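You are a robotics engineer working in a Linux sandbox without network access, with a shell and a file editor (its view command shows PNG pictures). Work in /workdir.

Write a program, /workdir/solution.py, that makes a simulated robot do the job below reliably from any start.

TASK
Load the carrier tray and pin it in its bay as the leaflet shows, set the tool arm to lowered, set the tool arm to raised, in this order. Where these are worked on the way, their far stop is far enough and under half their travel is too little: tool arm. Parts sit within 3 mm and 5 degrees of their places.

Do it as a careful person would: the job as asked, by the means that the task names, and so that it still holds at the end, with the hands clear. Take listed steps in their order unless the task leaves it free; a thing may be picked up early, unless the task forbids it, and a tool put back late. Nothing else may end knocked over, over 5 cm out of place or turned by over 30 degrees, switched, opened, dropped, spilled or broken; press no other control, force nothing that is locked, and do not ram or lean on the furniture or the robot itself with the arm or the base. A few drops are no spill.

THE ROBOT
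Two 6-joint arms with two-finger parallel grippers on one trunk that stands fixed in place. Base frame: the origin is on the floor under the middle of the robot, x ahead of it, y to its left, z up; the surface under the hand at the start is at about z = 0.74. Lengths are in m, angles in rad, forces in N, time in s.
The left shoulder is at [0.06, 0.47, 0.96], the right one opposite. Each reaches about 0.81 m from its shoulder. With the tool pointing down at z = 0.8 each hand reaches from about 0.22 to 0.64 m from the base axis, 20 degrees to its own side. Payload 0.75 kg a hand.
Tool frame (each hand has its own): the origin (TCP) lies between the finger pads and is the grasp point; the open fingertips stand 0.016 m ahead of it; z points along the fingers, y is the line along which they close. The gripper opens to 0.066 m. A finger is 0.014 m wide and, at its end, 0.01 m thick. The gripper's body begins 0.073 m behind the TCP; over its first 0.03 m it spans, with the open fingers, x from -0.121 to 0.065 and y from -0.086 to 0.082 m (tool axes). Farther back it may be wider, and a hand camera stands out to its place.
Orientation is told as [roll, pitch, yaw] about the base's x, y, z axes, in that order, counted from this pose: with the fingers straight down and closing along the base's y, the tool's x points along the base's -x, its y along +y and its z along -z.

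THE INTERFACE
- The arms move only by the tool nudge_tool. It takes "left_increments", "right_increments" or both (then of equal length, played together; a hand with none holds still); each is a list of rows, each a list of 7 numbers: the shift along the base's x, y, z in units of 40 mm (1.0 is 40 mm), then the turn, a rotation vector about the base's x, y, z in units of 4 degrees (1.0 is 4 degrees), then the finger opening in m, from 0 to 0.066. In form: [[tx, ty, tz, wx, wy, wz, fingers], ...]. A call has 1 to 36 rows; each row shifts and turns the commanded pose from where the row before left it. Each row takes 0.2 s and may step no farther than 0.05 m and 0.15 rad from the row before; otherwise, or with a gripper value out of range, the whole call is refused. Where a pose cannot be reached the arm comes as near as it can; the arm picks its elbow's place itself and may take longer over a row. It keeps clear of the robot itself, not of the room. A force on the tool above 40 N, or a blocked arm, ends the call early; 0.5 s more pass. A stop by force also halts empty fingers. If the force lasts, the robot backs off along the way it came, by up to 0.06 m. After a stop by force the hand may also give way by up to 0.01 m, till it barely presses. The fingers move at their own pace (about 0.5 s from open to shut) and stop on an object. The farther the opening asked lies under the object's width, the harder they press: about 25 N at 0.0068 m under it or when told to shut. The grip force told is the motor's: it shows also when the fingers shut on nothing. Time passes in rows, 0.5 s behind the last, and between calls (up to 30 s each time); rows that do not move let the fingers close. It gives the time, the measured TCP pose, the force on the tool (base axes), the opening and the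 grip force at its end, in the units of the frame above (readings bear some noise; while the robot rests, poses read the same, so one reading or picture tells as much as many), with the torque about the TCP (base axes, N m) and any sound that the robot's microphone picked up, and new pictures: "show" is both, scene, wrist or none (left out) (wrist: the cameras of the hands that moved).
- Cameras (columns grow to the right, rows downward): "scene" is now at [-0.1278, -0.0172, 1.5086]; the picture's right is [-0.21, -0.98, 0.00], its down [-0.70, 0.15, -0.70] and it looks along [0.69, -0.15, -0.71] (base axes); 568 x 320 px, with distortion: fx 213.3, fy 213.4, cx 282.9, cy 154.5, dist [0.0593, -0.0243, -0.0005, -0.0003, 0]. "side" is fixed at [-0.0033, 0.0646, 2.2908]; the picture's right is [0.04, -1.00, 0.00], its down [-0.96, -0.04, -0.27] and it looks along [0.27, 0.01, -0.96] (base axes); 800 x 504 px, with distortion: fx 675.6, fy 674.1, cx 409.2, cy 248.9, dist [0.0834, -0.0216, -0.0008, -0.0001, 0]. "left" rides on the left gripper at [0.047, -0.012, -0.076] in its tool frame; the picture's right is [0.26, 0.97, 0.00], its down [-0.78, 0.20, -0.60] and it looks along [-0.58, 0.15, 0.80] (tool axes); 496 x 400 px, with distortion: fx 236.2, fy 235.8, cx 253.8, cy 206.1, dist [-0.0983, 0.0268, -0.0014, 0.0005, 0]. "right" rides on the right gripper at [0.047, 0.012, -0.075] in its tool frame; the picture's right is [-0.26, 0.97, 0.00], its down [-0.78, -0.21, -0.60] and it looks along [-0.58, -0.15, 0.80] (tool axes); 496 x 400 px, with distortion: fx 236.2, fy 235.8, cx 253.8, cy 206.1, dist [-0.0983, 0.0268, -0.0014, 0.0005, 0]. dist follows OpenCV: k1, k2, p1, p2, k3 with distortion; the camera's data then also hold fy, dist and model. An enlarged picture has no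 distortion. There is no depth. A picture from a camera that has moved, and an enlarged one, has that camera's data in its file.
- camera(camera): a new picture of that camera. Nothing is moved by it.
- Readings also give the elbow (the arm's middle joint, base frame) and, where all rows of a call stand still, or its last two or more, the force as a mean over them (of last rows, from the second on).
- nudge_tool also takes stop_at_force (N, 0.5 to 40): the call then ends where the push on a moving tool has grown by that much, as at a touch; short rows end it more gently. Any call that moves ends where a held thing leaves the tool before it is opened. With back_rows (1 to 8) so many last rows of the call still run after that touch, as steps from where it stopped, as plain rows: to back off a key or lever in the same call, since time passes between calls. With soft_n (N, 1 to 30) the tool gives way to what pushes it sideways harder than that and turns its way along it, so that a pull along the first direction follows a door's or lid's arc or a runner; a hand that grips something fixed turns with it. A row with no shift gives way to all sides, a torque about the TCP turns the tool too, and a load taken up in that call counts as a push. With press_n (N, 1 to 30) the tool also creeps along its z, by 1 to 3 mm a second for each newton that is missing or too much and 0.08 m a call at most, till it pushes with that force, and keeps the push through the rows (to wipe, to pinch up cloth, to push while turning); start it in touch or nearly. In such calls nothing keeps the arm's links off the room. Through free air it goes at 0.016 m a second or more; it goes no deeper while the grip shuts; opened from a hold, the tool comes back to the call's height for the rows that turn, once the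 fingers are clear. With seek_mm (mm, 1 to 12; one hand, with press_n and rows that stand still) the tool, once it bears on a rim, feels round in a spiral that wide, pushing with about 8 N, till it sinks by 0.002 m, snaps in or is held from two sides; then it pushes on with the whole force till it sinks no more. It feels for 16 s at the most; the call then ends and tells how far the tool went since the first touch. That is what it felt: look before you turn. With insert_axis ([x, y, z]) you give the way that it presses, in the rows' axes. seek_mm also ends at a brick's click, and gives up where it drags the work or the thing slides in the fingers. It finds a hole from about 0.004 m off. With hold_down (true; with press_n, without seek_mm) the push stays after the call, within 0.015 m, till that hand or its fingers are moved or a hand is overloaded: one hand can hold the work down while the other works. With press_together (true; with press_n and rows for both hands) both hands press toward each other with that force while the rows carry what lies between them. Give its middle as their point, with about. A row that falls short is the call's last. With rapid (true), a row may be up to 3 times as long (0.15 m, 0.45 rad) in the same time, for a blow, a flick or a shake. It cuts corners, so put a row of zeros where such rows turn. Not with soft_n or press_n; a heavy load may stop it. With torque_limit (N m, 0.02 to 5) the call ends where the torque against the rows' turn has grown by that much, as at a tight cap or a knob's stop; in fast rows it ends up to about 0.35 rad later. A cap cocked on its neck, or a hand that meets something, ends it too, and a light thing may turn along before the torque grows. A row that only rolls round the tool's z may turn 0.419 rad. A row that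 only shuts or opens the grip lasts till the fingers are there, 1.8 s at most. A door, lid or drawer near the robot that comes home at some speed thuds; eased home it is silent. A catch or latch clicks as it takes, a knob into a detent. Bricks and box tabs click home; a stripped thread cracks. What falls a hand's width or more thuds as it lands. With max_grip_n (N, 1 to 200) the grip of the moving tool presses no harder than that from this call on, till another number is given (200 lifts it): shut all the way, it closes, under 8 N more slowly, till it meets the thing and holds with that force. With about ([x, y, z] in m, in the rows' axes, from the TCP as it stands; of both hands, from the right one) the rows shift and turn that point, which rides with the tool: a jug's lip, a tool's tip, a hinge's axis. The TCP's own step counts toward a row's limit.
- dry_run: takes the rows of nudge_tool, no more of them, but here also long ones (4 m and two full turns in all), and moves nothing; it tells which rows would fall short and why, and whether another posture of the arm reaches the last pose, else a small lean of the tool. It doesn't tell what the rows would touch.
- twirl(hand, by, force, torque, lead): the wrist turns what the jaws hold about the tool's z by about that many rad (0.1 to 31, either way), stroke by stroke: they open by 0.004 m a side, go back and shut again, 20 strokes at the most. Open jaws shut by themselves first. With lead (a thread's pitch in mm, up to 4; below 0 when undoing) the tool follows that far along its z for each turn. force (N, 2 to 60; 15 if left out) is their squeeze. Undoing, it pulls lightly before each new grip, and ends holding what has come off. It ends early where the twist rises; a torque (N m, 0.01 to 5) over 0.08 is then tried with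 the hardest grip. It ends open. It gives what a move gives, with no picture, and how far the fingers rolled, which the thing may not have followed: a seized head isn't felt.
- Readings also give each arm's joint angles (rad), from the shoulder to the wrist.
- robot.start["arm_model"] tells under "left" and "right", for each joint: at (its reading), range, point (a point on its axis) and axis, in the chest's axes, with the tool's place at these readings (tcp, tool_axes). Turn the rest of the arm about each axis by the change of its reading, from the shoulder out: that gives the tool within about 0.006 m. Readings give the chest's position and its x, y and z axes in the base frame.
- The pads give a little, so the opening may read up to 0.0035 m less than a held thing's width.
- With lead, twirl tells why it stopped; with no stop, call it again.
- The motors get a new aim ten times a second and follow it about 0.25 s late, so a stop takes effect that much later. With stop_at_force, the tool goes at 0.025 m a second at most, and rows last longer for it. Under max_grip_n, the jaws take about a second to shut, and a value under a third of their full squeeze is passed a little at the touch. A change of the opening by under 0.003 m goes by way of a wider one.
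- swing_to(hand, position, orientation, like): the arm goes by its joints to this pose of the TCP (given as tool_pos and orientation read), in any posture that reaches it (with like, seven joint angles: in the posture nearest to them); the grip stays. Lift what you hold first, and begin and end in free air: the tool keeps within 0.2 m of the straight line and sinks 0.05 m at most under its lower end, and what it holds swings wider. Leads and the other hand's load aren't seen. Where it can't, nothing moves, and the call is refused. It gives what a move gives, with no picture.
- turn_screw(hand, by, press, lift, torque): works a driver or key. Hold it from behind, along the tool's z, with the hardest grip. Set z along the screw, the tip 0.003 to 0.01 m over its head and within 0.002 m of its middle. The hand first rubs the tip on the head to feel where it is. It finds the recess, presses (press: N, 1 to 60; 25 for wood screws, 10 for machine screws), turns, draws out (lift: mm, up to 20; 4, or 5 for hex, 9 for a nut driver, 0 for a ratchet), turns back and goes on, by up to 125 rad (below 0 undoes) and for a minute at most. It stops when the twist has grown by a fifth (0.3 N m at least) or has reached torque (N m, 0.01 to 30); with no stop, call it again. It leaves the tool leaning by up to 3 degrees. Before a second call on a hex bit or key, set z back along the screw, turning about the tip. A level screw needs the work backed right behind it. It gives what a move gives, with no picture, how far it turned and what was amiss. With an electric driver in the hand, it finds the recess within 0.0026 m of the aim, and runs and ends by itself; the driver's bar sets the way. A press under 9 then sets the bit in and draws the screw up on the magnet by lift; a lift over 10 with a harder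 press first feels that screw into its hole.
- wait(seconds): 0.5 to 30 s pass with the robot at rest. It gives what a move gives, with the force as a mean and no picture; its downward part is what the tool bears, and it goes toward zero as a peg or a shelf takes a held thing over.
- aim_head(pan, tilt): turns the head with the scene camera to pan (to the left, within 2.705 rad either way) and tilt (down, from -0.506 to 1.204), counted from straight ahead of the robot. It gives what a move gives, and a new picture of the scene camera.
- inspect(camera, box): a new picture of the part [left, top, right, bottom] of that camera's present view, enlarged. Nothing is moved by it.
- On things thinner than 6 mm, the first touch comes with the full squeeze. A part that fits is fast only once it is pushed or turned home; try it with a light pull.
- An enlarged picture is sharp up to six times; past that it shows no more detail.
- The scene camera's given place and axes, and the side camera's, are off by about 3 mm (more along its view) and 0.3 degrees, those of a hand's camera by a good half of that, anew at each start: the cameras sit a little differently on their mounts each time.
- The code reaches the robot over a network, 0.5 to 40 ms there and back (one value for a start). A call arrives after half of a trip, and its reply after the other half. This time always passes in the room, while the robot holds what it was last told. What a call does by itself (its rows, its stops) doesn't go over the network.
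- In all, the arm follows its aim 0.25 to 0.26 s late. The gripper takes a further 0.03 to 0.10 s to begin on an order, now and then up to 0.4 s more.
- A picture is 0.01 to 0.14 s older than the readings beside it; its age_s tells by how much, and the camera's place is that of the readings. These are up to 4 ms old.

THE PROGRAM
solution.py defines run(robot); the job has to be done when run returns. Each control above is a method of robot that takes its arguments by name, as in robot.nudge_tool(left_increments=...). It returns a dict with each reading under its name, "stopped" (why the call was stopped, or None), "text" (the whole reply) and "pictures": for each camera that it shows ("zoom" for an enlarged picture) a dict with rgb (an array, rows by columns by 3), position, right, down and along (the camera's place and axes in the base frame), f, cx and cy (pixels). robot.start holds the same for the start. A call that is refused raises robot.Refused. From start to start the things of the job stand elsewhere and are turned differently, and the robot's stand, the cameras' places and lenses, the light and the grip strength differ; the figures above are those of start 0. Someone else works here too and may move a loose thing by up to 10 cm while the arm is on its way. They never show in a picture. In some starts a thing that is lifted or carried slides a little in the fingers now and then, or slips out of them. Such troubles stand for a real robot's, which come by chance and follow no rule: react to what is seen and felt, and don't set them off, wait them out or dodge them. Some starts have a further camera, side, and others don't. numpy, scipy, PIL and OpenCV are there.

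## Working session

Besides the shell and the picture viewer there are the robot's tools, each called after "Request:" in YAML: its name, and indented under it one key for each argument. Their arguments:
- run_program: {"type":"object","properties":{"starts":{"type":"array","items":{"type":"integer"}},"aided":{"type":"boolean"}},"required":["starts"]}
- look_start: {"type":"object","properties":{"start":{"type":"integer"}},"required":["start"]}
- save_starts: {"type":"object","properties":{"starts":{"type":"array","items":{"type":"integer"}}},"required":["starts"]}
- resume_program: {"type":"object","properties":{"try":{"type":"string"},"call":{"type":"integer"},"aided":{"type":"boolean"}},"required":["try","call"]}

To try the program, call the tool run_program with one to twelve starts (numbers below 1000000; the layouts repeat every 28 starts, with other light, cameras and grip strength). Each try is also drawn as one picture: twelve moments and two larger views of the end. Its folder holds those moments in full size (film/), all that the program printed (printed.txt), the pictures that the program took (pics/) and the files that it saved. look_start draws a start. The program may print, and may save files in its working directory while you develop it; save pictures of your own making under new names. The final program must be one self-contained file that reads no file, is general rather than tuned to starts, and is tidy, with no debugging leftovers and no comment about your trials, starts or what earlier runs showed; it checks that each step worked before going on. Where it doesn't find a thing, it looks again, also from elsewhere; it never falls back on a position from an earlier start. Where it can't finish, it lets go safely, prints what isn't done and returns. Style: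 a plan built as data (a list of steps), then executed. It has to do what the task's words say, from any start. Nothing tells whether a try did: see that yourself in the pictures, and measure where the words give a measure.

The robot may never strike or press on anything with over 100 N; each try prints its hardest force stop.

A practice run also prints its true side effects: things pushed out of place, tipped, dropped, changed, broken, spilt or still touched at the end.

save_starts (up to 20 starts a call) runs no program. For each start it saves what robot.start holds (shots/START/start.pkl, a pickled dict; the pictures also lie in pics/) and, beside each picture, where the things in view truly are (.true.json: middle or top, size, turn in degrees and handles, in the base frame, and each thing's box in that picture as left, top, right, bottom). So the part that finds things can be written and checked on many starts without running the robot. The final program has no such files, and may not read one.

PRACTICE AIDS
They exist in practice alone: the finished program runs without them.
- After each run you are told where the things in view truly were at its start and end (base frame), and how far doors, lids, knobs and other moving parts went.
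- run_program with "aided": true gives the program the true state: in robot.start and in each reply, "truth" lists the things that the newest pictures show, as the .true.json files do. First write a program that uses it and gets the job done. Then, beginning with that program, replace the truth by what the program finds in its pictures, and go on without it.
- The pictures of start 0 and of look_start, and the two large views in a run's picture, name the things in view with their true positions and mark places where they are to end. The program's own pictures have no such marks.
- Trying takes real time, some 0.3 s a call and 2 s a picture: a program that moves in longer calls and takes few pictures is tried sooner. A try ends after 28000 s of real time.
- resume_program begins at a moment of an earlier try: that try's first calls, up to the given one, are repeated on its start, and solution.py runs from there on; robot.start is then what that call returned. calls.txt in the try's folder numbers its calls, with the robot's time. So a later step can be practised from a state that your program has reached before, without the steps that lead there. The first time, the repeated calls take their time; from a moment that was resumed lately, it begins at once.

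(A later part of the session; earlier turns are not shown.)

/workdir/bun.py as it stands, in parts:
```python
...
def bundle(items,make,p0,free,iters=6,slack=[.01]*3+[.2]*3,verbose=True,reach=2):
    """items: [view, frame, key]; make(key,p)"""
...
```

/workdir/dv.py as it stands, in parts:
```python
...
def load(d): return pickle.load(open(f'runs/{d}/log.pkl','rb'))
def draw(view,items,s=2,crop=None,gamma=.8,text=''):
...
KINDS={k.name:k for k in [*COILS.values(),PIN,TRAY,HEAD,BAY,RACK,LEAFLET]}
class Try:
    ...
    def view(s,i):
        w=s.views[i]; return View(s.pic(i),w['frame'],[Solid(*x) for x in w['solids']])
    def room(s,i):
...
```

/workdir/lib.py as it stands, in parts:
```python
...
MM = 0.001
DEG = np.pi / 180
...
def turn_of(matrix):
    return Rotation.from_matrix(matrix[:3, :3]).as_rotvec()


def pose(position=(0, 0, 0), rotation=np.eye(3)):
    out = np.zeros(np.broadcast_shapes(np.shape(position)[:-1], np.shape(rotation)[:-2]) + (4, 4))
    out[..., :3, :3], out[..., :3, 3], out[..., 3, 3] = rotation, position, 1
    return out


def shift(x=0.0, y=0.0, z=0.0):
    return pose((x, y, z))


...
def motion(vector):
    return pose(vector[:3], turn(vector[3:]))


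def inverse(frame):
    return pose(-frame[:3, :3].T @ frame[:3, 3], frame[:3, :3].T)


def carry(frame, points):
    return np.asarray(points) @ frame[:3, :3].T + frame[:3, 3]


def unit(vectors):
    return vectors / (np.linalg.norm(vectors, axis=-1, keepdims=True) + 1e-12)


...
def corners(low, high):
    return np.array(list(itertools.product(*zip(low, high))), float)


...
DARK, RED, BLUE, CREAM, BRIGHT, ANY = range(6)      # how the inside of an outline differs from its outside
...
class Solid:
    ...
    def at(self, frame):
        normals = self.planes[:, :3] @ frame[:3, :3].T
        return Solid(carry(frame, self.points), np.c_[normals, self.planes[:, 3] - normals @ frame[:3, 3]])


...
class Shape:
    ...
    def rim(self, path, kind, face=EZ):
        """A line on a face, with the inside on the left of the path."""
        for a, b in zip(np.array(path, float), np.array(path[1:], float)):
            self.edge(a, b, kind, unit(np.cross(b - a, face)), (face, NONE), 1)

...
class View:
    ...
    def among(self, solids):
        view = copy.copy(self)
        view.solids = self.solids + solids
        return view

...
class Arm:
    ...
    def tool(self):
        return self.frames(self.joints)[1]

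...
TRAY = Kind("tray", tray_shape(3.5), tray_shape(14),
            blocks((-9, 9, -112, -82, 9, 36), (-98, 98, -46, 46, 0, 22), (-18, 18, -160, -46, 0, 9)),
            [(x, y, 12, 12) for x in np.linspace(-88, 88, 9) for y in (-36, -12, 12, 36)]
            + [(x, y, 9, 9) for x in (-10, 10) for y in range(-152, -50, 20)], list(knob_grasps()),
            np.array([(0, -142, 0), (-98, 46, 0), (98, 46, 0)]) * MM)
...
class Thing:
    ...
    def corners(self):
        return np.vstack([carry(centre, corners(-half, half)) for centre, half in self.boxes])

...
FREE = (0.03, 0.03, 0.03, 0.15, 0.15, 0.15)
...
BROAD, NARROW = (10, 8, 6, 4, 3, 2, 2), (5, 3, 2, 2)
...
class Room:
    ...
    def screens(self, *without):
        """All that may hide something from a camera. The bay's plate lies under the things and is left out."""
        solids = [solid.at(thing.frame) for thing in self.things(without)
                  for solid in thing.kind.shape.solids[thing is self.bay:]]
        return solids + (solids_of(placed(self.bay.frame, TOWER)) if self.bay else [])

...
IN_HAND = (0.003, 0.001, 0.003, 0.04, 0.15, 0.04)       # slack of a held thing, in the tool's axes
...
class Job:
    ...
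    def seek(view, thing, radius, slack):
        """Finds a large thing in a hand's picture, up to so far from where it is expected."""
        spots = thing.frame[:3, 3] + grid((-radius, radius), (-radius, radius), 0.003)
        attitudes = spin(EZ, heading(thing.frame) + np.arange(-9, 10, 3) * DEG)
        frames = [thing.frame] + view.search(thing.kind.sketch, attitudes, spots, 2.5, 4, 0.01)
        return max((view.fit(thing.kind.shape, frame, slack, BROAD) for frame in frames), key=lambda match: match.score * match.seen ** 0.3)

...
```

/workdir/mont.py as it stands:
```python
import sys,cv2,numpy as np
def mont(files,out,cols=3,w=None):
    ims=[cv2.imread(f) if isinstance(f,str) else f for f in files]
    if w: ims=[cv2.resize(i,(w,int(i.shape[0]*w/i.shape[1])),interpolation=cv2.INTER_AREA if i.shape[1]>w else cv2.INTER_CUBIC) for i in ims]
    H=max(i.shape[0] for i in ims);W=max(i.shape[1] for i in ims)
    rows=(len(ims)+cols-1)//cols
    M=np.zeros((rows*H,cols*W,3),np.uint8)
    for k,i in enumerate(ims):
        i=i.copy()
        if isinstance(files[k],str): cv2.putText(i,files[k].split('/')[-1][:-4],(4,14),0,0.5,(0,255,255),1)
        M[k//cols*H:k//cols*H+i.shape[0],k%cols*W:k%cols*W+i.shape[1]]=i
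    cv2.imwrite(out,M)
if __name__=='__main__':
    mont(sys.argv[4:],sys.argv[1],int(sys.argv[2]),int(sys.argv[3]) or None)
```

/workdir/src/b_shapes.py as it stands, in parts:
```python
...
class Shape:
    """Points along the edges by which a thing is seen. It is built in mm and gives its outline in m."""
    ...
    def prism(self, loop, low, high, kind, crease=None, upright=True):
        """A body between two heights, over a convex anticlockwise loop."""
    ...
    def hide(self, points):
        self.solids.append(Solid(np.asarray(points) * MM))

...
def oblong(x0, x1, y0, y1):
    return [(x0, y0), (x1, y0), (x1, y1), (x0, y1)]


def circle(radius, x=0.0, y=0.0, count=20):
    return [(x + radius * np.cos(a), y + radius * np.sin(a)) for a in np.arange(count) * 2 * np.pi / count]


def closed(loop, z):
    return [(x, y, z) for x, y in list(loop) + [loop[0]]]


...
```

```bash
cd /workdir; cat > t31.py <<'E'
from dv import *
import sys,time
def settle(v,K,tool,hold):
    def fit(frame): 
        m=v.fit(K.shape,frame,IN_HAND,(3,2,2,2),axes=tool[:3,:3]); return m
    best=first=fit(tool@hold)
    for size in (4,2,1,1):
        if best.score>.75: break
        mid=carry(best.frame,K.shape.middle); sight=unit(mid-v.frame[:3,3]); side=tool[:3,1]
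        moves=[motion(size*np.r_[MM*(a*.5*np.cross(sight,side)+b*sight+d*.4*side),c*2*DEG*side]) for a,b,c,d in np.vstack([np.eye(4),-np.eye(4),corners((-1,-1,-1,0),(1,1,1,0))[::2]])]
        best=max([best]+[fit(pose(mid)@mv@pose(-mid)@best.frame) for mv in moves],key=lambda m:m.score)
    return first,best
for d in sys.argv[1:]:
  T=Try(d); prev=None; n=0
  for i in sorted(T.views):
    w=T.views[i]
    if w['eye']=='scene': continue
    a=[a for a in w['arms'] if a['load']]
    if not a: prev=None; continue
    a=a[0]; v=T.view(i); K=KINDS[a['load']]; tool=a['tool']
    if prev is None: prev=p0=a['hold']; n+=1; print('grip',d,n)
    if n>6: break
    t0=time.time(); f,m=settle(v,K,tool,prev); prev=H=inverse(tool)@m.frame
    print(i,round(v.focal[0]),'first %.2f best %.2f'%(f.score,m.score),'foot',H[:3,3]*1e3,'rot',turn_of(inverse(p0)@H)/DEG,'%.1fs'%(time.time()-t0))
E
export OMP_NUM_THREADS=1; (timeout 500 python3 t31.py 014_start15 > o1.txt &); timeout 500 python3 t31.py 014_start4 | head -40; head -36 o1.txt
```

```text
grip 014_start4 1
68 236 first 0.56 best 0.71 foot [ -0.59 -21.9   61.82] rot [-0.71 -0.27 -0.46] 2.2s
71 500 first 0.70 best 0.70 foot [ -0.03 -21.81  60.34] rot [-0.49 -0.18 -0.47] 2.4s
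73 477 first 0.64 best 0.65 foot [  0.43 -21.5   59.17] rot [-1.13  0.1  -0.44] 2.4s
75 477 first 0.66 best 0.67 foot [  0.03 -21.81  59.82] rot [-1.06  0.64 -0.58] 2.2s
77 474 first 0.67 best 0.67 foot [  0.22 -21.64  59.56] rot [-1.05  0.38 -0.57] 2.3s
grip 014_start4 2
102 236 first 0.48 best 0.70 foot [ -1.29 -22.17  63.75] rot [ 0.61 -0.06 -0.17] 2.1s
105 482 first 0.69 best 0.69 foot [ -0.96 -21.99  62.37] rot [ 0.3   0.1  -0.13] 2.1s
107 483 first 0.60 best 0.62 foot [ -0.02 -22.08  62.09] rot [ 4.    0.46 -0.24] 1.9s
109 471 first 0.50 best 0.67 foot [ -1.38 -22.32  63.12] rot [-1.09  0.9  -0.63] 2.0s
111 488 first 0.60 best 0.62 foot [ -0.94 -21.99  62.42] rot [ 0.35  0.07 -0.22] 2.3s
116 478 first 0.75 best 0.75 foot [ -0.94 -22.22  62.51] rot [ 0.18  0.39 -0.24] 0.0s
118 496 first 0.70 best 0.71 foot [ -0.98 -21.99  62.43] rot [ 0.3   0.19 -0.19] 2.2s
132 236 first 0.86 best 0.86 foot [ -1.42 -22.17  63.16] rot [-0.3   0.06 -0.21] 0.0s
grip 014_start4 3
147 236 first 0.56 best 0.71 foot [ -0.22 -21.99  60.52] rot [-1.04  1.16 -0.87] 2.2s
160 236 first 0.69 best 0.72 foot [ -0.36 -21.86  60.99] rot [-0.38 -0.02 -0.72] 2.2s
grip 014_start4 4
175 236 first 0.48 best 0.66 foot [  0.19 -21.86  61.62] rot [-0.01 -0.06  0.08] 2.2s
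178 512 first 0.72 best 0.73 foot [  0.49 -21.84  60.72] rot [-0.17  0.11 -0.24] 2.1s
180 491 first 0.71 best 0.71 foot [  0.49 -21.69  60.6 ] rot [-0.17 -0.02 -0.09] 2.2s
182 482 first 0.65 best 0.65 foot [  0.45 -21.74  60.57] rot [-0.16 -0.   -0.08] 2.1s
184 481 first 0.62 best 0.63 foot [  0.46 -21.76  60.56] rot [-0.23  0.02 -0.15] 2.2s
grip 014_start4 5
209 236 first 0.45 best 0.75 foot [  1.08 -21.78  64.95] rot [ 1.55 -0.28 -0.28] 1.1s
212 504 first 0.70 best 0.70 foot [  1.41 -21.81  63.93] rot [ 1.27 -0.12 -0.14] 2.2s
214 496 first 0.63 best 0.64 foot [  1.4  -21.6   63.91] rot [ 1.26 -0.2  -0.12] 2.1s
216 494 first 0.72 best 0.72 foot [  1.27 -21.68  64.03] rot [ 1.42 -0.21 -0.09] 2.1s
218 499 first 0.64 best 0.64 foot [  1.28 -21.73  63.97] rot [ 1.2  -0.16 -0.11] 2.4s
grip 014_start4 6
243 236 first 0.56 best 0.75 foot [  1.05 -21.81  63.54] rot [ 0.5  -0.26 -0.47] 1.2s
246 509 first 0.66 best 0.67 foot [  1.34 -21.84  62.54] rot [ 0.03 -0.12 -0.42] 2.3s
248 496 first 0.62 best 0.63 foot [  1.39 -21.73  62.48] rot [ 0.21 -0.18 -0.39] 2.3s
250 487 first 0.63 best 0.64 foot [  1.39 -21.82  62.28] rot [ 0.3  -0.17 -0.47] 2.2s
252 468 first 0.70 best 0.70 foot [  1.53 -21.49  61.9 ] rot [ 0.13 -0.46 -0.26] 2.3s
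grip 014_start4 7
grip 014_start15 1
74 236 first 0.71 best 0.72 foot [-2.41 18.14 62.26] rot [2.42 1.95 1.23] 2.3s
77 537 first 0.76 best 0.76 foot [-1.6  17.75 60.66] rot [1.12 0.76 0.67] 0.0s
79 520 first 0.75 best 0.75 foot [-1.48 17.71 60.35] rot [1.16 0.81 0.71] 0.0s
grip 014_start15 2
104 236 first 0.59 best 0.77 foot [-0.26 17.39 65.78] rot [-2.19 -1.34  0.23] 0.6s
107 551 first 0.75 best 0.75 foot [-0.21 17.5  65.02] rot [-0.93  0.26  1.08] 0.6s
grip 014_start15 3
134 236 first 0.83 best 0.83 foot [-1.19 18.19 63.26] rot [-0.42  0.6   0.78] 0.1s
137 536 first 0.75 best 0.75 foot [-0.32 17.86 61.55] rot [-0.59  0.35  0.83] 0.1s
139 521 first 0.75 best 0.75 foot [-0.43 17.73 61.21] rot [-0.69  0.28  0.71] 0.0s
141 522 first 0.70 best 0.71 foot [-0.45 17.78 61.16] rot [-0.78  0.35  0.72] 2.4s
143 526 first 0.70 best 0.71 foot [-0.51 17.7  61.32] rot [-0.66  0.2   0.66] 2.3s
grip 014_start15 4
201 236 first 0.78 best 0.78 foot [ 0.16 17.76 65.86] rot [-0.95 -0.01  0.51] 0.0s
204 547 first 0.76 best 0.76 foot [ 0.52 17.6  65.24] rot [-1.21 -0.09  0.87] 0.0s
206 547 first 0.75 best 0.75 foot [ 0.62 17.57 65.08] rot [-1.31  0.04  0.99] 0.0s
grip 014_start15 5
224 236 first 0.53 best 0.75 foot [-18.36 -20.75  63.38] rot [-8.42  0.93 -0.24] 1.8s
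227 537 first 0.59 best 0.78 foot [-13.5  -21.17  56.33] rot [-1.77 -0.09  0.33] 1.0s
229 533 first 0.73 best 0.74 foot [-14.27 -21.73  58.07] rot [-1.45 -0.23  0.28] 1.9s
231 571 first 0.79 best 0.79 foot [-14.11 -21.65  57.97] rot [-1.45 -0.3   0.26] 0.0s
233 530 first 0.66 best 0.66 foot [-13.86 -22.18  58.09] rot [-0.78  0.7   0.01] 1.9s
grip 014_start15 6
258 236 first 0.57 best 0.79 foot [  0.21 -21.78  62.36] rot [-0.55  0.43 -0.14] 0.6s
261 504 first 0.66 best 0.66 foot [  0.15 -21.46  62.56] rot [ 0.19 -0.15  0.09] 2.2s
263 517 first 0.69 best 0.70 foot [  0.12 -21.54  62.66] rot [ 0.14 -0.09  0.17] 2.2s
265 499 first 0.71 best 0.72 foot [  0.03 -21.4   62.72] rot [ 0.03 -0.12  0.07] 2.4s
267 507 first 0.72 best 0.73 foot [  0.18 -21.48  62.68] rot [ 0.19 -0.24  0.2 ] 2.4s
grip 014_start15 7
```

```bash
cd /workdir; cat > t32.py <<'E'
from bun import *
import sys
items=[]; seen=[]
for d in ('014_start0','014_start1','014_start4','014_start15'):
  T=Try(d)
  for i in sorted(T.views):
    if T.views[i]['eye']=='scene': continue
    v=T.view(i); R=T.room(i); a=[a for a in R.arms if a.name==T.views[i]['eye']][0]
    if R.tray is None or i<50: continue
    e=carry(inverse(R.tray.frame),v.frame[:3,3]); key=(d,v.focal[0]>300)
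    if np.linalg.norm(e)>.27 or any(np.linalg.norm(e-o)<.02 and l==key for o,l in seen): continue
    v=v.among(R.screens(R.tray)+([s.at(a.load.frame) for s in a.load.kind.shape.solids] if a.load else []))
    m=v.fit(TRAY.shape,R.tray.frame,FREE,BROAD)
    if m.score<.7: continue
    seen.append((e,key)); items.append([v,m.frame,0])
print(len(items))
TWO=int(sys.argv[1])
def make(k,p):
    body=p[:3]; tongue=(18.3,160.3,8.8); knob=(8.4, 97.2, 14.3, 34.4)
    s=Shape((0,-20,15),3.5)
    s.prism(oblong(-body[0], body[0], -body[1], body[1]), 0, body[2], CREAM, BRIGHT)
    s.prism(oblong(-tongue[0], tongue[0], -tongue[1], -body[1] + 2), 0, tongue[2], CREAM, BRIGHT, upright=False)
    s.prism(oblong(-knob[0], knob[0], -knob[1] - knob[2], -knob[1] + knob[2]), tongue[2], knob[3], DARK)
    for x,y in itertools.product((-p[3],0,p[3]),(-p[4],p[4])):
        s.rim(closed(oblong(x-p[5],x+p[5],y-p[6],y+p[6]),body[2]-p[7]),DARK)
        if TWO: s.rim(closed(oblong(x-p[8],x+p[8],y-p[9],y+p[9]),body[2]),ANY)
    return s
p=bundle(items,make,[98,46.3,22,61,22,24.0,4.5,.8,25,5.5],[1,2,3,4,5,6,7]+[8,9]*TWO,6)
ims=[]
for v,F,c in [i for i in items if i[0].focal[0]>400][::3][:4]:
    im=draw(v,[(make(c,p),F)],2,gamma=1); ims.append(im)
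cv2.imwrite(f'pics/m{TWO}.png',np.vstack([np.hstack(ims[:2]),np.hstack(ims[2:])]))
E
export OMP_NUM_THREADS=1; rm -f pics/m1.png; (timeout 500 python3 t32.py 0 > o1.txt &); timeout 500 python3 t32.py 1; cat o1.txt
```

```text
42
0 score 0.692 [98.   46.18 22.98 61.02 21.96 24.    4.5   0.8  24.87  5.3 ]
1 score 0.715 [98.   46.12 23.32 61.02 21.94 24.    4.5   0.8  24.76  5.17]
2 score 0.725 [98.   46.1  23.61 61.03 21.93 24.    4.5   0.8  24.71  5.12]
3 score 0.729 [98.   46.13 23.69 60.98 21.95 24.    4.5   0.8  24.65  5.11]
4 score 0.731 [98.   46.16 23.75 60.87 21.97 24.    4.5   0.8  24.56  5.1 ]
5 score 0.738 [98.   46.17 23.86 60.76 21.99 24.    4.5   0.8  24.47  5.09]
sigma [0.03 0.25 0.05 0.02 1.83 1.83 1.83 0.03 0.01]
42
0 score 0.816 [98.   46.24 23.59 61.   22.   24.    4.5   0.8  25.    5.5 ]
1 score 0.816 [98.   46.23 24.06 61.   22.   24.    4.5   0.8  25.    5.5 ]
2 score 0.819 [98.   46.23 24.41 61.   22.   24.    4.5   0.8  25.    5.5 ]
3 score 0.817 [98.   46.26 24.44 61.   22.   24.    4.5   0.8  25.    5.5 ]
4 score 0.819 [98.   46.25 24.44 61.   22.   24.    4.5   0.8  25.    5.5 ]
5 score 0.819 [98.   46.26 24.38 61.   22.   24.    4.5   0.8  25.    5.5 ]
sigma [0.07 0.37 1.83 1.83 1.83 1.83 1.83]
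```

View /workdir/pics/m1.png

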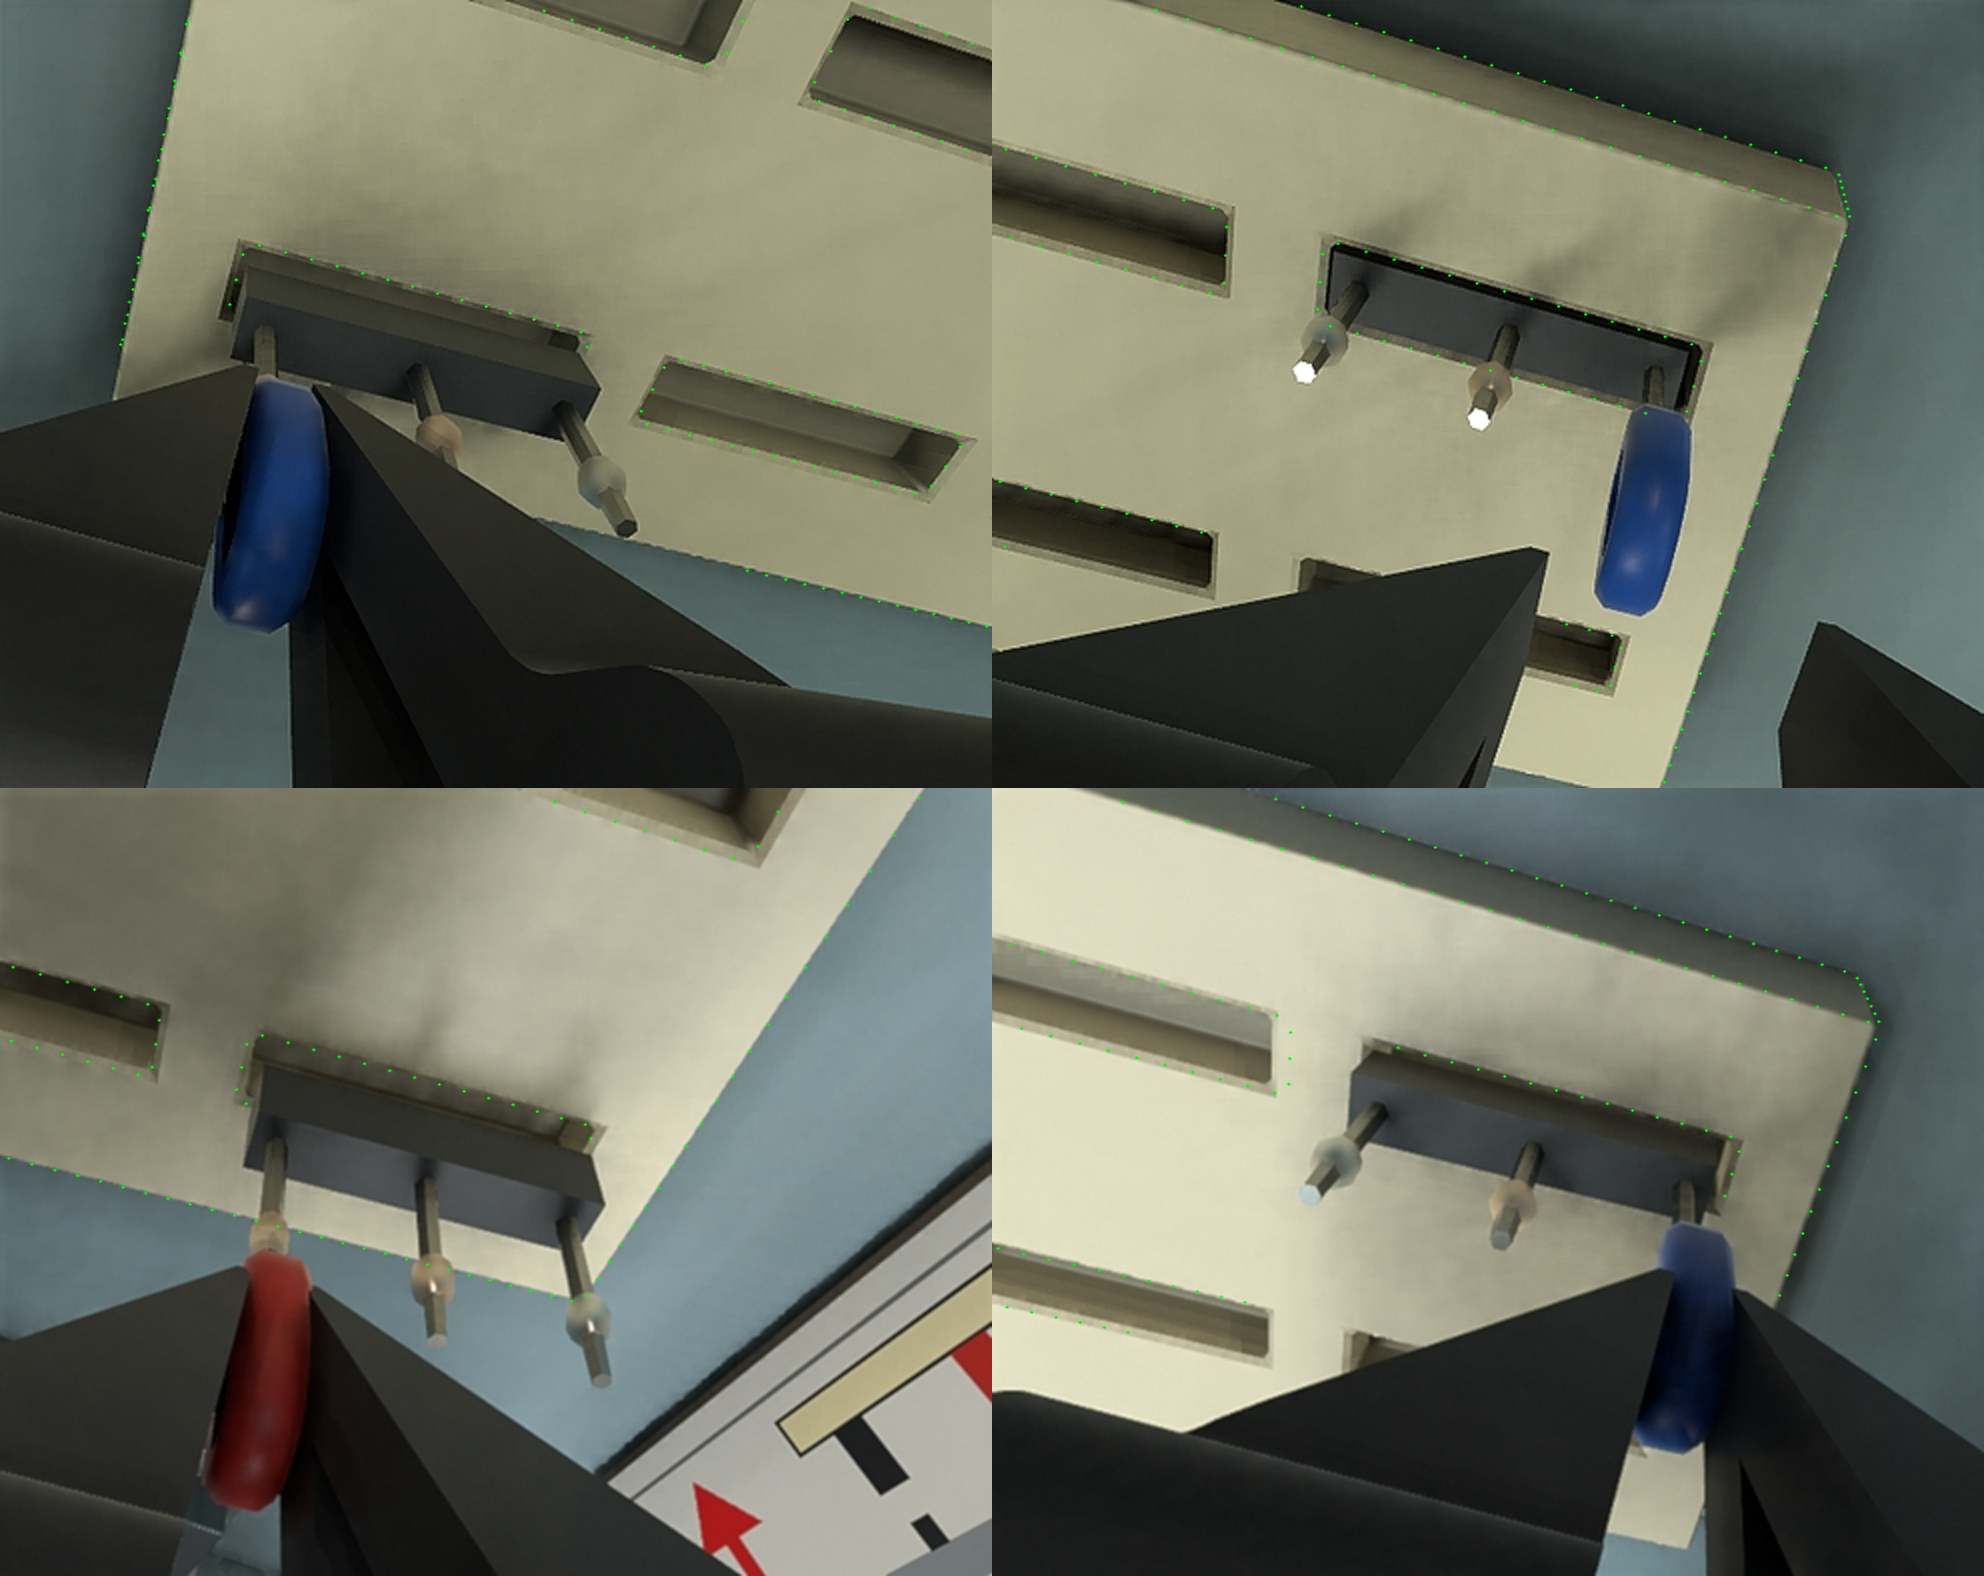

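```bash
cd /workdir; cat > t32.py <<'E'
from bun import *
import sys
items=[]; seen=[]
for d in ('014_start0','014_start1','014_start4','014_start15'):
  T=Try(d)
  for i in sorted(T.views):
    if T.views[i]['eye']=='scene': continue
    v=T.view(i); R=T.room(i); a=[a for a in R.arms if a.name==T.views[i]['eye']][0]
    if R.tray is None: continue
    e=carry(inverse(R.tray.frame),v.frame[:3,3]); key=(d,v.focal[0]>300)
    if np.linalg.norm(e)>.33 or any(np.linalg.norm(e-o)<.02 and l==key for o,l in seen): continue
    v=v.among(R.screens(R.tray)+([s.at(a.load.frame) for s in a.load.kind.shape.solids] if a.load else []))
    m=v.fit(TRAY.shape,R.tray.frame,FREE,BROAD) if i>50 else Job.seek(v,R.tray,.04,FREE)
    if m.score<.7: continue
    seen.append((e,key)); items.append([v,m.frame@shift(z=-.002),0])
print(len(items))
TWO=int(sys.argv[1])
def make(k,p):
    body=p[:3]; tongue=p[10:13]; knob=p[13:17]
    s=Shape((0,-20,15),3.5)
    s.prism(oblong(-body[0], body[0], -body[1], body[1]), 0, body[2], CREAM, BRIGHT)
    s.solids=[]; s.hide(corners((-97.6,-45.6,.3),(97.6,45.6,22)))
    s.prism(oblong(-tongue[0], tongue[0], -tongue[1], -body[1] + 2), 0, tongue[2], CREAM, BRIGHT, upright=False)
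    s.prism(oblong(-knob[0], knob[0], -knob[1] - knob[2], -knob[1] + knob[2]), tongue[2], knob[3], DARK)
    s.rim(closed(circle(p[18], 0, -p[17], 10), tongue[2]), DARK)
    for x,y in itertools.product((-p[3],0,p[3]),(-p[4],p[4])):
        s.rim(closed(oblong(x-p[5],x+p[5],y-p[6],y+p[6]),body[2]-p[7]),DARK)
        if TWO: s.rim(closed(oblong(x-p[8],x+p[8],y-p[9],y+p[9]),body[2]),DARK)
    return s
p=bundle(items,make,[98,46.2,24,61,22,24.0-.3*TWO,4.6-.2*TWO,.8,24.8,5.3,18.3,160.3,10,8.4,97.2,14.3,36,142,4.3],[1,2,3,4,5,6,7]+[8,9]*TWO+list(range(10,19)),7)
ims=[]
for v,F,c in [i for i in items if i[0].focal[0]>400][::3][:4]:
    im=draw(v,[(make(c,p),F)],2,gamma=1); ims.append(im)
cv2.imwrite(f'pics/m{TWO}.png',np.vstack([np.hstack(ims[:2]),np.hstack(ims[2:])]))
E
export OMP_NUM_THREADS=1; rm -f pics/m1.png; (timeout 550 python3 t32.py 0 > o1.txt &); timeout 550 python3 t32.py 1; cat o1.txt
```

```text
68
0 score 0.75 [ 98.    46.17  22.87  60.98  22.    23.87   4.5    0.91  24.56   5.1   18.36 159.95   8.97   8.02  96.7   13.89  33.82 141.42   4.23]
1 score 0.767 [ 98.    46.14  22.75  60.75  21.93  23.87   4.5    0.91  24.31   4.89  18.28 159.65   8.91   8.02  96.53  13.91  33.84 141.16   4.22]
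2 score 0.794 [ 98.    46.1   22.7   60.63  21.91  23.87   4.5    0.91  24.15   4.75  18.29 159.57   8.91   8.02  96.46  13.91  33.81 141.1    4.23]
3 score 0.809 [ 98.    46.1   22.63  60.62  21.91  23.87   4.5    0.91  24.07   4.71  18.3  159.51   8.81   8.01  96.42  13.91  33.68 141.     4.22]
4 score 0.814 [ 98.    46.1   22.57  60.65  21.91  23.87   4.5    0.91  24.01   4.65  18.31 159.49   8.77   8.    96.42  13.92  33.64 140.96   4.21]
5 score 0.817 [ 98.    46.11  22.51  60.64  21.9   23.87   4.5    0.91  23.97   4.6   18.31 159.49   8.74   8.    96.41  13.92  33.61 140.97   4.21]
6 score 0.822 [ 98.    46.13  22.44  60.62  21.9   23.87   4.5    0.91  23.95   4.56  18.31 159.49   8.72   8.    96.41  13.92  33.58 140.97   4.22]
sigma [0.03 0.11 0.03 0.01 1.83 1.83 1.83 0.02 0.01 0.03 0.16 0.12 0.07 0.1  0.08 0.21 0.17 0.1 ]
68
0 score 0.835 [ 98.    46.15  23.05  60.95  22.07  24.05   4.58   1.07  24.8    5.3   18.36 159.82   8.88   8.02  96.65  13.88  33.67 141.3    4.22]
1 score 0.837 [ 98.    46.26  22.81  60.95  22.07  24.05   4.58   1.07  24.8    5.3   18.33 159.66   8.75   8.04  96.59  13.91  33.52 141.19   4.22]
2 score 0.837 [ 98.    46.26  22.79  60.95  22.07  24.05   4.58   1.07  24.8    5.3   18.33 159.64   8.73   8.04  96.58  13.89  33.52 141.18   4.22]
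3 score 0.838 [ 98.    46.27  22.7   60.95  22.07  24.05   4.58   1.07  24.8    5.3   18.33 159.59   8.72   8.04  96.57  13.9   33.47 141.09   4.22]
4 score 0.839 [ 98.    46.27  22.67  60.95  22.07  24.05   4.58   1.07  24.8    5.3   18.34 159.58   8.71   8.03  96.56  13.91  33.46 141.08   4.21]
5 score 0.839 [ 98.    46.27  22.67  60.95  22.07  24.05   4.58   1.07  24.8    5.3   18.33 159.56   8.72   8.02  96.56  13.9   33.47 141.07   4.2 ]
6 score 0.839 [ 98.    46.27  22.67  60.95  22.07  24.05   4.58   1.07  24.8    5.3   18.33 159.54   8.72   8.02  96.55  13.9   33.45 141.05   4.2 ]
sigma [0.04 0.13 1.83 1.83 1.83 1.83 1.83 0.04 0.17 0.13 0.07 0.11 0.08 0.22 0.18 0.1 ]
```

```bash
cd /workdir; sed -i 's/(97.6,45.6,22)/(97.6,45.6,19)/' t32.py; sed -i 's/p=bundle(items,make,\[98,46.2,24,61,22,24.0-.3\*TWO,4.6-.2\*TWO,.8,24.8,5.3,18.3,160.3,10,8.4,97.2,14.3,36,142,4.3\]/p=bundle(items,make,[98,46.2,23,61,22,24.0-.3*TWO,4.6-.2*TWO,.8,24.8,5.3,18.3,160,9,8.1,97,14,34,141.5,4.3]/; s/m.frame@shift(z=-.002)/m.frame@shift(z=-.001)/' t32.py
export OMP_NUM_THREADS=1; rm -f pics/m1.png; (timeout 550 python3 t32.py 0 > o1.txt &); timeout 550 python3 t32.py 1 | tail -4; tail -3 o1.txt
```

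```text
4 score 0.842 [ 98.    46.07  22.33  60.65  21.91  23.95   4.53   0.12  23.97   4.54  18.3  159.49   8.78   8.01  96.43  13.91  33.66 140.98   4.23]
5 score 0.842 [ 98.    46.1   22.23  60.63  21.9   23.94   4.53   0.1   23.95   4.53  18.3  159.47   8.74   8.01  96.43  13.91  33.59 140.97   4.22]
6 score 0.842 [ 98.    46.13  22.17  60.62  21.9   23.94   4.53   0.09  23.94   4.53  18.3  159.44   8.72   8.01  96.44  13.92  33.54 140.95   4.22]
sigma [0.02 0.11 0.03 0.01 0.02 0.01 0.02 0.02 0.01 0.03 0.15 0.12 0.07 0.09 0.08 0.21 0.16 0.1 ]
5 score 0.847 [ 98.    46.16  22.88  60.84  22.1   24.02   4.57   1.15  24.8    5.3   18.36 159.72   8.82   8.03  96.6   13.93  33.64 141.19   4.21]
6 score 0.847 [ 98.    46.17  22.87  60.84  22.1   24.02   4.57   1.16  24.8    5.3   18.36 159.72   8.81   8.03  96.61  13.93  33.63 141.18   4.22]
sigma [0.03 0.11 0.04 0.02 0.02 0.01 0.04 0.03 0.16 0.12 0.07 0.1  0.08 0.21 0.17 0.1 ]
```

View /workdir/pics/m1.png

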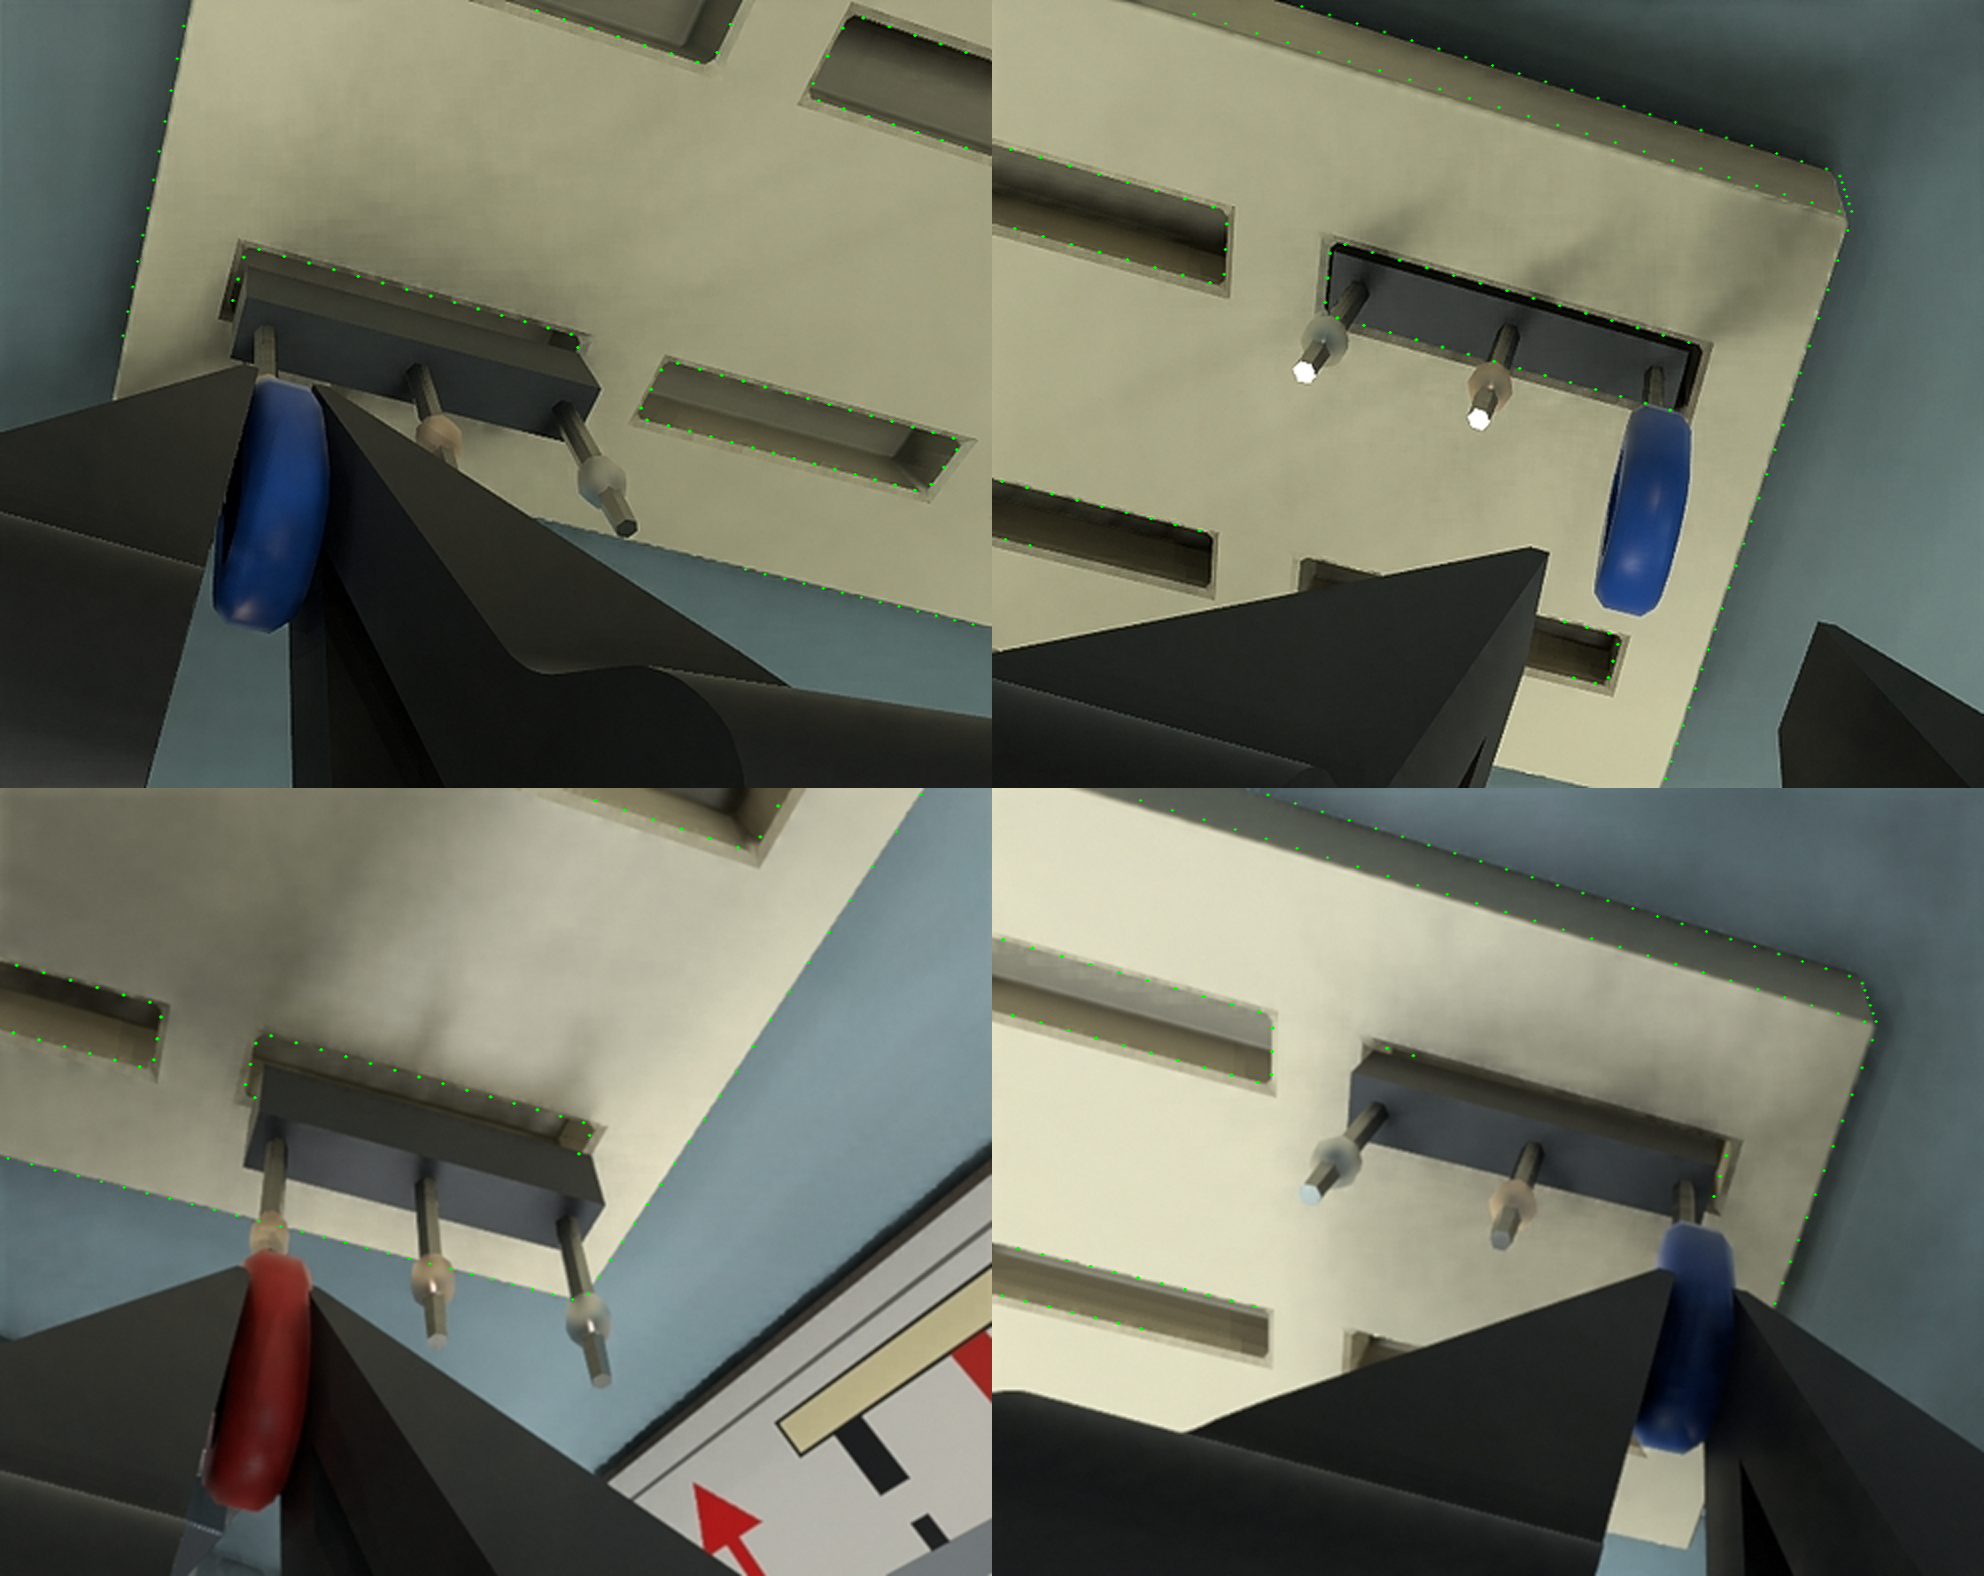

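```bash
cd /workdir; grep -n -B14 -A14 "can't go straight" runs/014_start1/dev.txt | cut -c1-200 | head -60; grep -h "grip (0.0" runs/014_*/dev.txt | awk '{print $NF}' | sort | uniq -c | tr '\n' ' '
```

```text
223-[212 612s]   tray [482.7 115.4 740.0|-0.0 -0.0 -166.8] in bay [-218.6 -27.0 0.0|0.0 0.0 -76.5]
224-[220 657s]   parts [('blu', 0.8, 'c', [421, 77, 787], 2), ('bla', 0.88, '', [264, -198, 780], 1), ('blu', 0.86, '', [291, -269, 772], 2), ('bla', 0.86, '', [538, -308, 773], 2), ('red', 0.76, '', 
225-[220 657s] STEP load coil 1 5
226-[220 657s]   hop blue coil left final 0.2 from [429.0 78.5 757.4|-0.5 -2.4 -166.5] to [428.4 80.0 748.0|-0.0 -0.0 -166.8] lean 0 w 0.0065 gc 0.17
227-[222 666s]   parts [('bla', 0.88, '', [264, -198, 780], 1), ('blu', 0.86, '', [291, -269, 772], 2), ('bla', 0.86, '', [538, -308, 773], 2), ('red', 0.76, '', [470, -274, 771], 2), ('pin', 0.76, ''
228-[223 667s]     go miss [ 1.7 -1.7  0.6] [-0.2 -0.3  0.2] F [ 2.7 -2.2  3.7]
229-[224 668s]     measure blue coil 0.58 0.81 moved [0.4 -1.1 -2.4|-1.6 -0.0 0.0]
230-[225 669s]     go miss [ 0.3 -0.5  0.4] [-0.1  0.1  0.2] F [ 2.9 -3.3  3.3]
231-[226 670s]   grip (0.0, 0.0) gap 5.5
232-[227 671s]     go miss [-0.6  0.1 -4. ] [0.2 0.3 0. ] F [-1.4  2.  -5.7]
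233-[229 676s]     hold 0.0 0.0 moved [3.6 -3.7 -3.8|-6.1 -3.6 -0.5]
234-[229 676s]       vs grasp [0.5 5.8 1.5|26.2 0.3 -0.4]
235-[229 676s]     tray 0.84 0.48 moved [-1.8 3.6 4.3|0.1 0.1 -0.4]
236-[229 676s]       load in tray [62.6 25.3 46.6|25.9 0.1 -0.3]
237:[229 676s] TROUBLE the left arm can't go straight there
238-[229 676s] STEP survey the bench 35
239-[233 688s]   tray [482.2 115.4 740.0|-0.0 -0.0 -167.0] in bay [-218.7 -27.5 0.0|0.0 0.0 -76.7]
240-[241 725s]   parts [('bla', 0.88, '', [265, -198, 780], 1), ('bla', 0.87, '', [538, -308, 773], 2), ('blu', 0.87, '', [291, -269, 772], 2), ('red', 0.77, '', [469, -274, 771], 2), ('pin', 0.77, ''
241-[241 725s] STEP free the hands 8
242-[244 734s]     hold 0.88 0.79 moved [0.9 -7.9 -10.7|-21.2 -0.3 0.9]
243-[244 734s]       vs grasp [0.9 -7.9 -10.7|-21.2 -0.3 0.9]
244:[244 734s] TROUBLE the left arm can't go straight there
245-[245 735s]     go miss [-1.1  2.1 -6. ] [0.6 0.4 0. ] F [-0.3  2.1 -4.7]
246-[245 735s] STEP survey the bench 34
247-[249 749s]   tray [482.2 115.4 740.0|-0.0 -0.0 -167.0] in bay [-218.7 -27.5 0.0|0.0 0.0 -76.7]
248-[257 794s]   parts [('bla', 0.88, '', [265, -198, 780], 1), ('blu', 0.87, '', [291, -269, 772], 2), ('bla', 0.86, '', [538, -308, 773], 2), ('red', 0.76, '', [469, -274, 771], 2), ('pin', 0.76, ''
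249-[257 794s] STEP free the hands 7
250-[259 802s]     hold 0.9 0.79 moved [0.2 0.3 0.3|0.3 -0.1 -0.1]
251-[259 802s]       vs grasp [0.2 0.3 0.3|0.3 -0.1 -0.1]
252-[260 803s]     go miss [ 0.4 -0.4  0.2] [-0.  -0.1 -0.4] F [ 2.2 -0.8  5.4]
253-[261 804s]     go miss [ 2.4 -1.   6.7] [-0.3 -0.8 -0.2] F [-0.3  0.7 17.5]
254-[262 806s]   grip (0.022, 0.022) gap 22.3
255-[263 807s]     go miss [-1.6  1.4 -0.8] [-0.   0.6  0.1] F [-1.7 -1.1 -5.9]
256-[264 808s]     measure blue coil 0.83 1.0 moved [-1.4 0.2 0.7|1.6 0.5 -0.0]
257-[264 808s] STEP find all parts 11
258-[266 814s]   parts [('bla', 0.88, '', [265, -198, 780], 1), ('blu', 0.87, '', [291, -269, 772], 2), ('bla', 0.86, '', [538, -308, 773], 2), ('red', 0.76, '', [469, -274, 771], 2), ('pin', 0.76, ''
      2 21.2       2 21.3       1 21.4       4 21.5       5 21.6       1 21.7       1 21.8       1 22.0       4 22.3       8 22.4       2 22.5       2 22.6       2 22.7       2 5.2       4 5.3      11 5.4       9 5.5       5 5.6       2 5.7       2 5.8 
```

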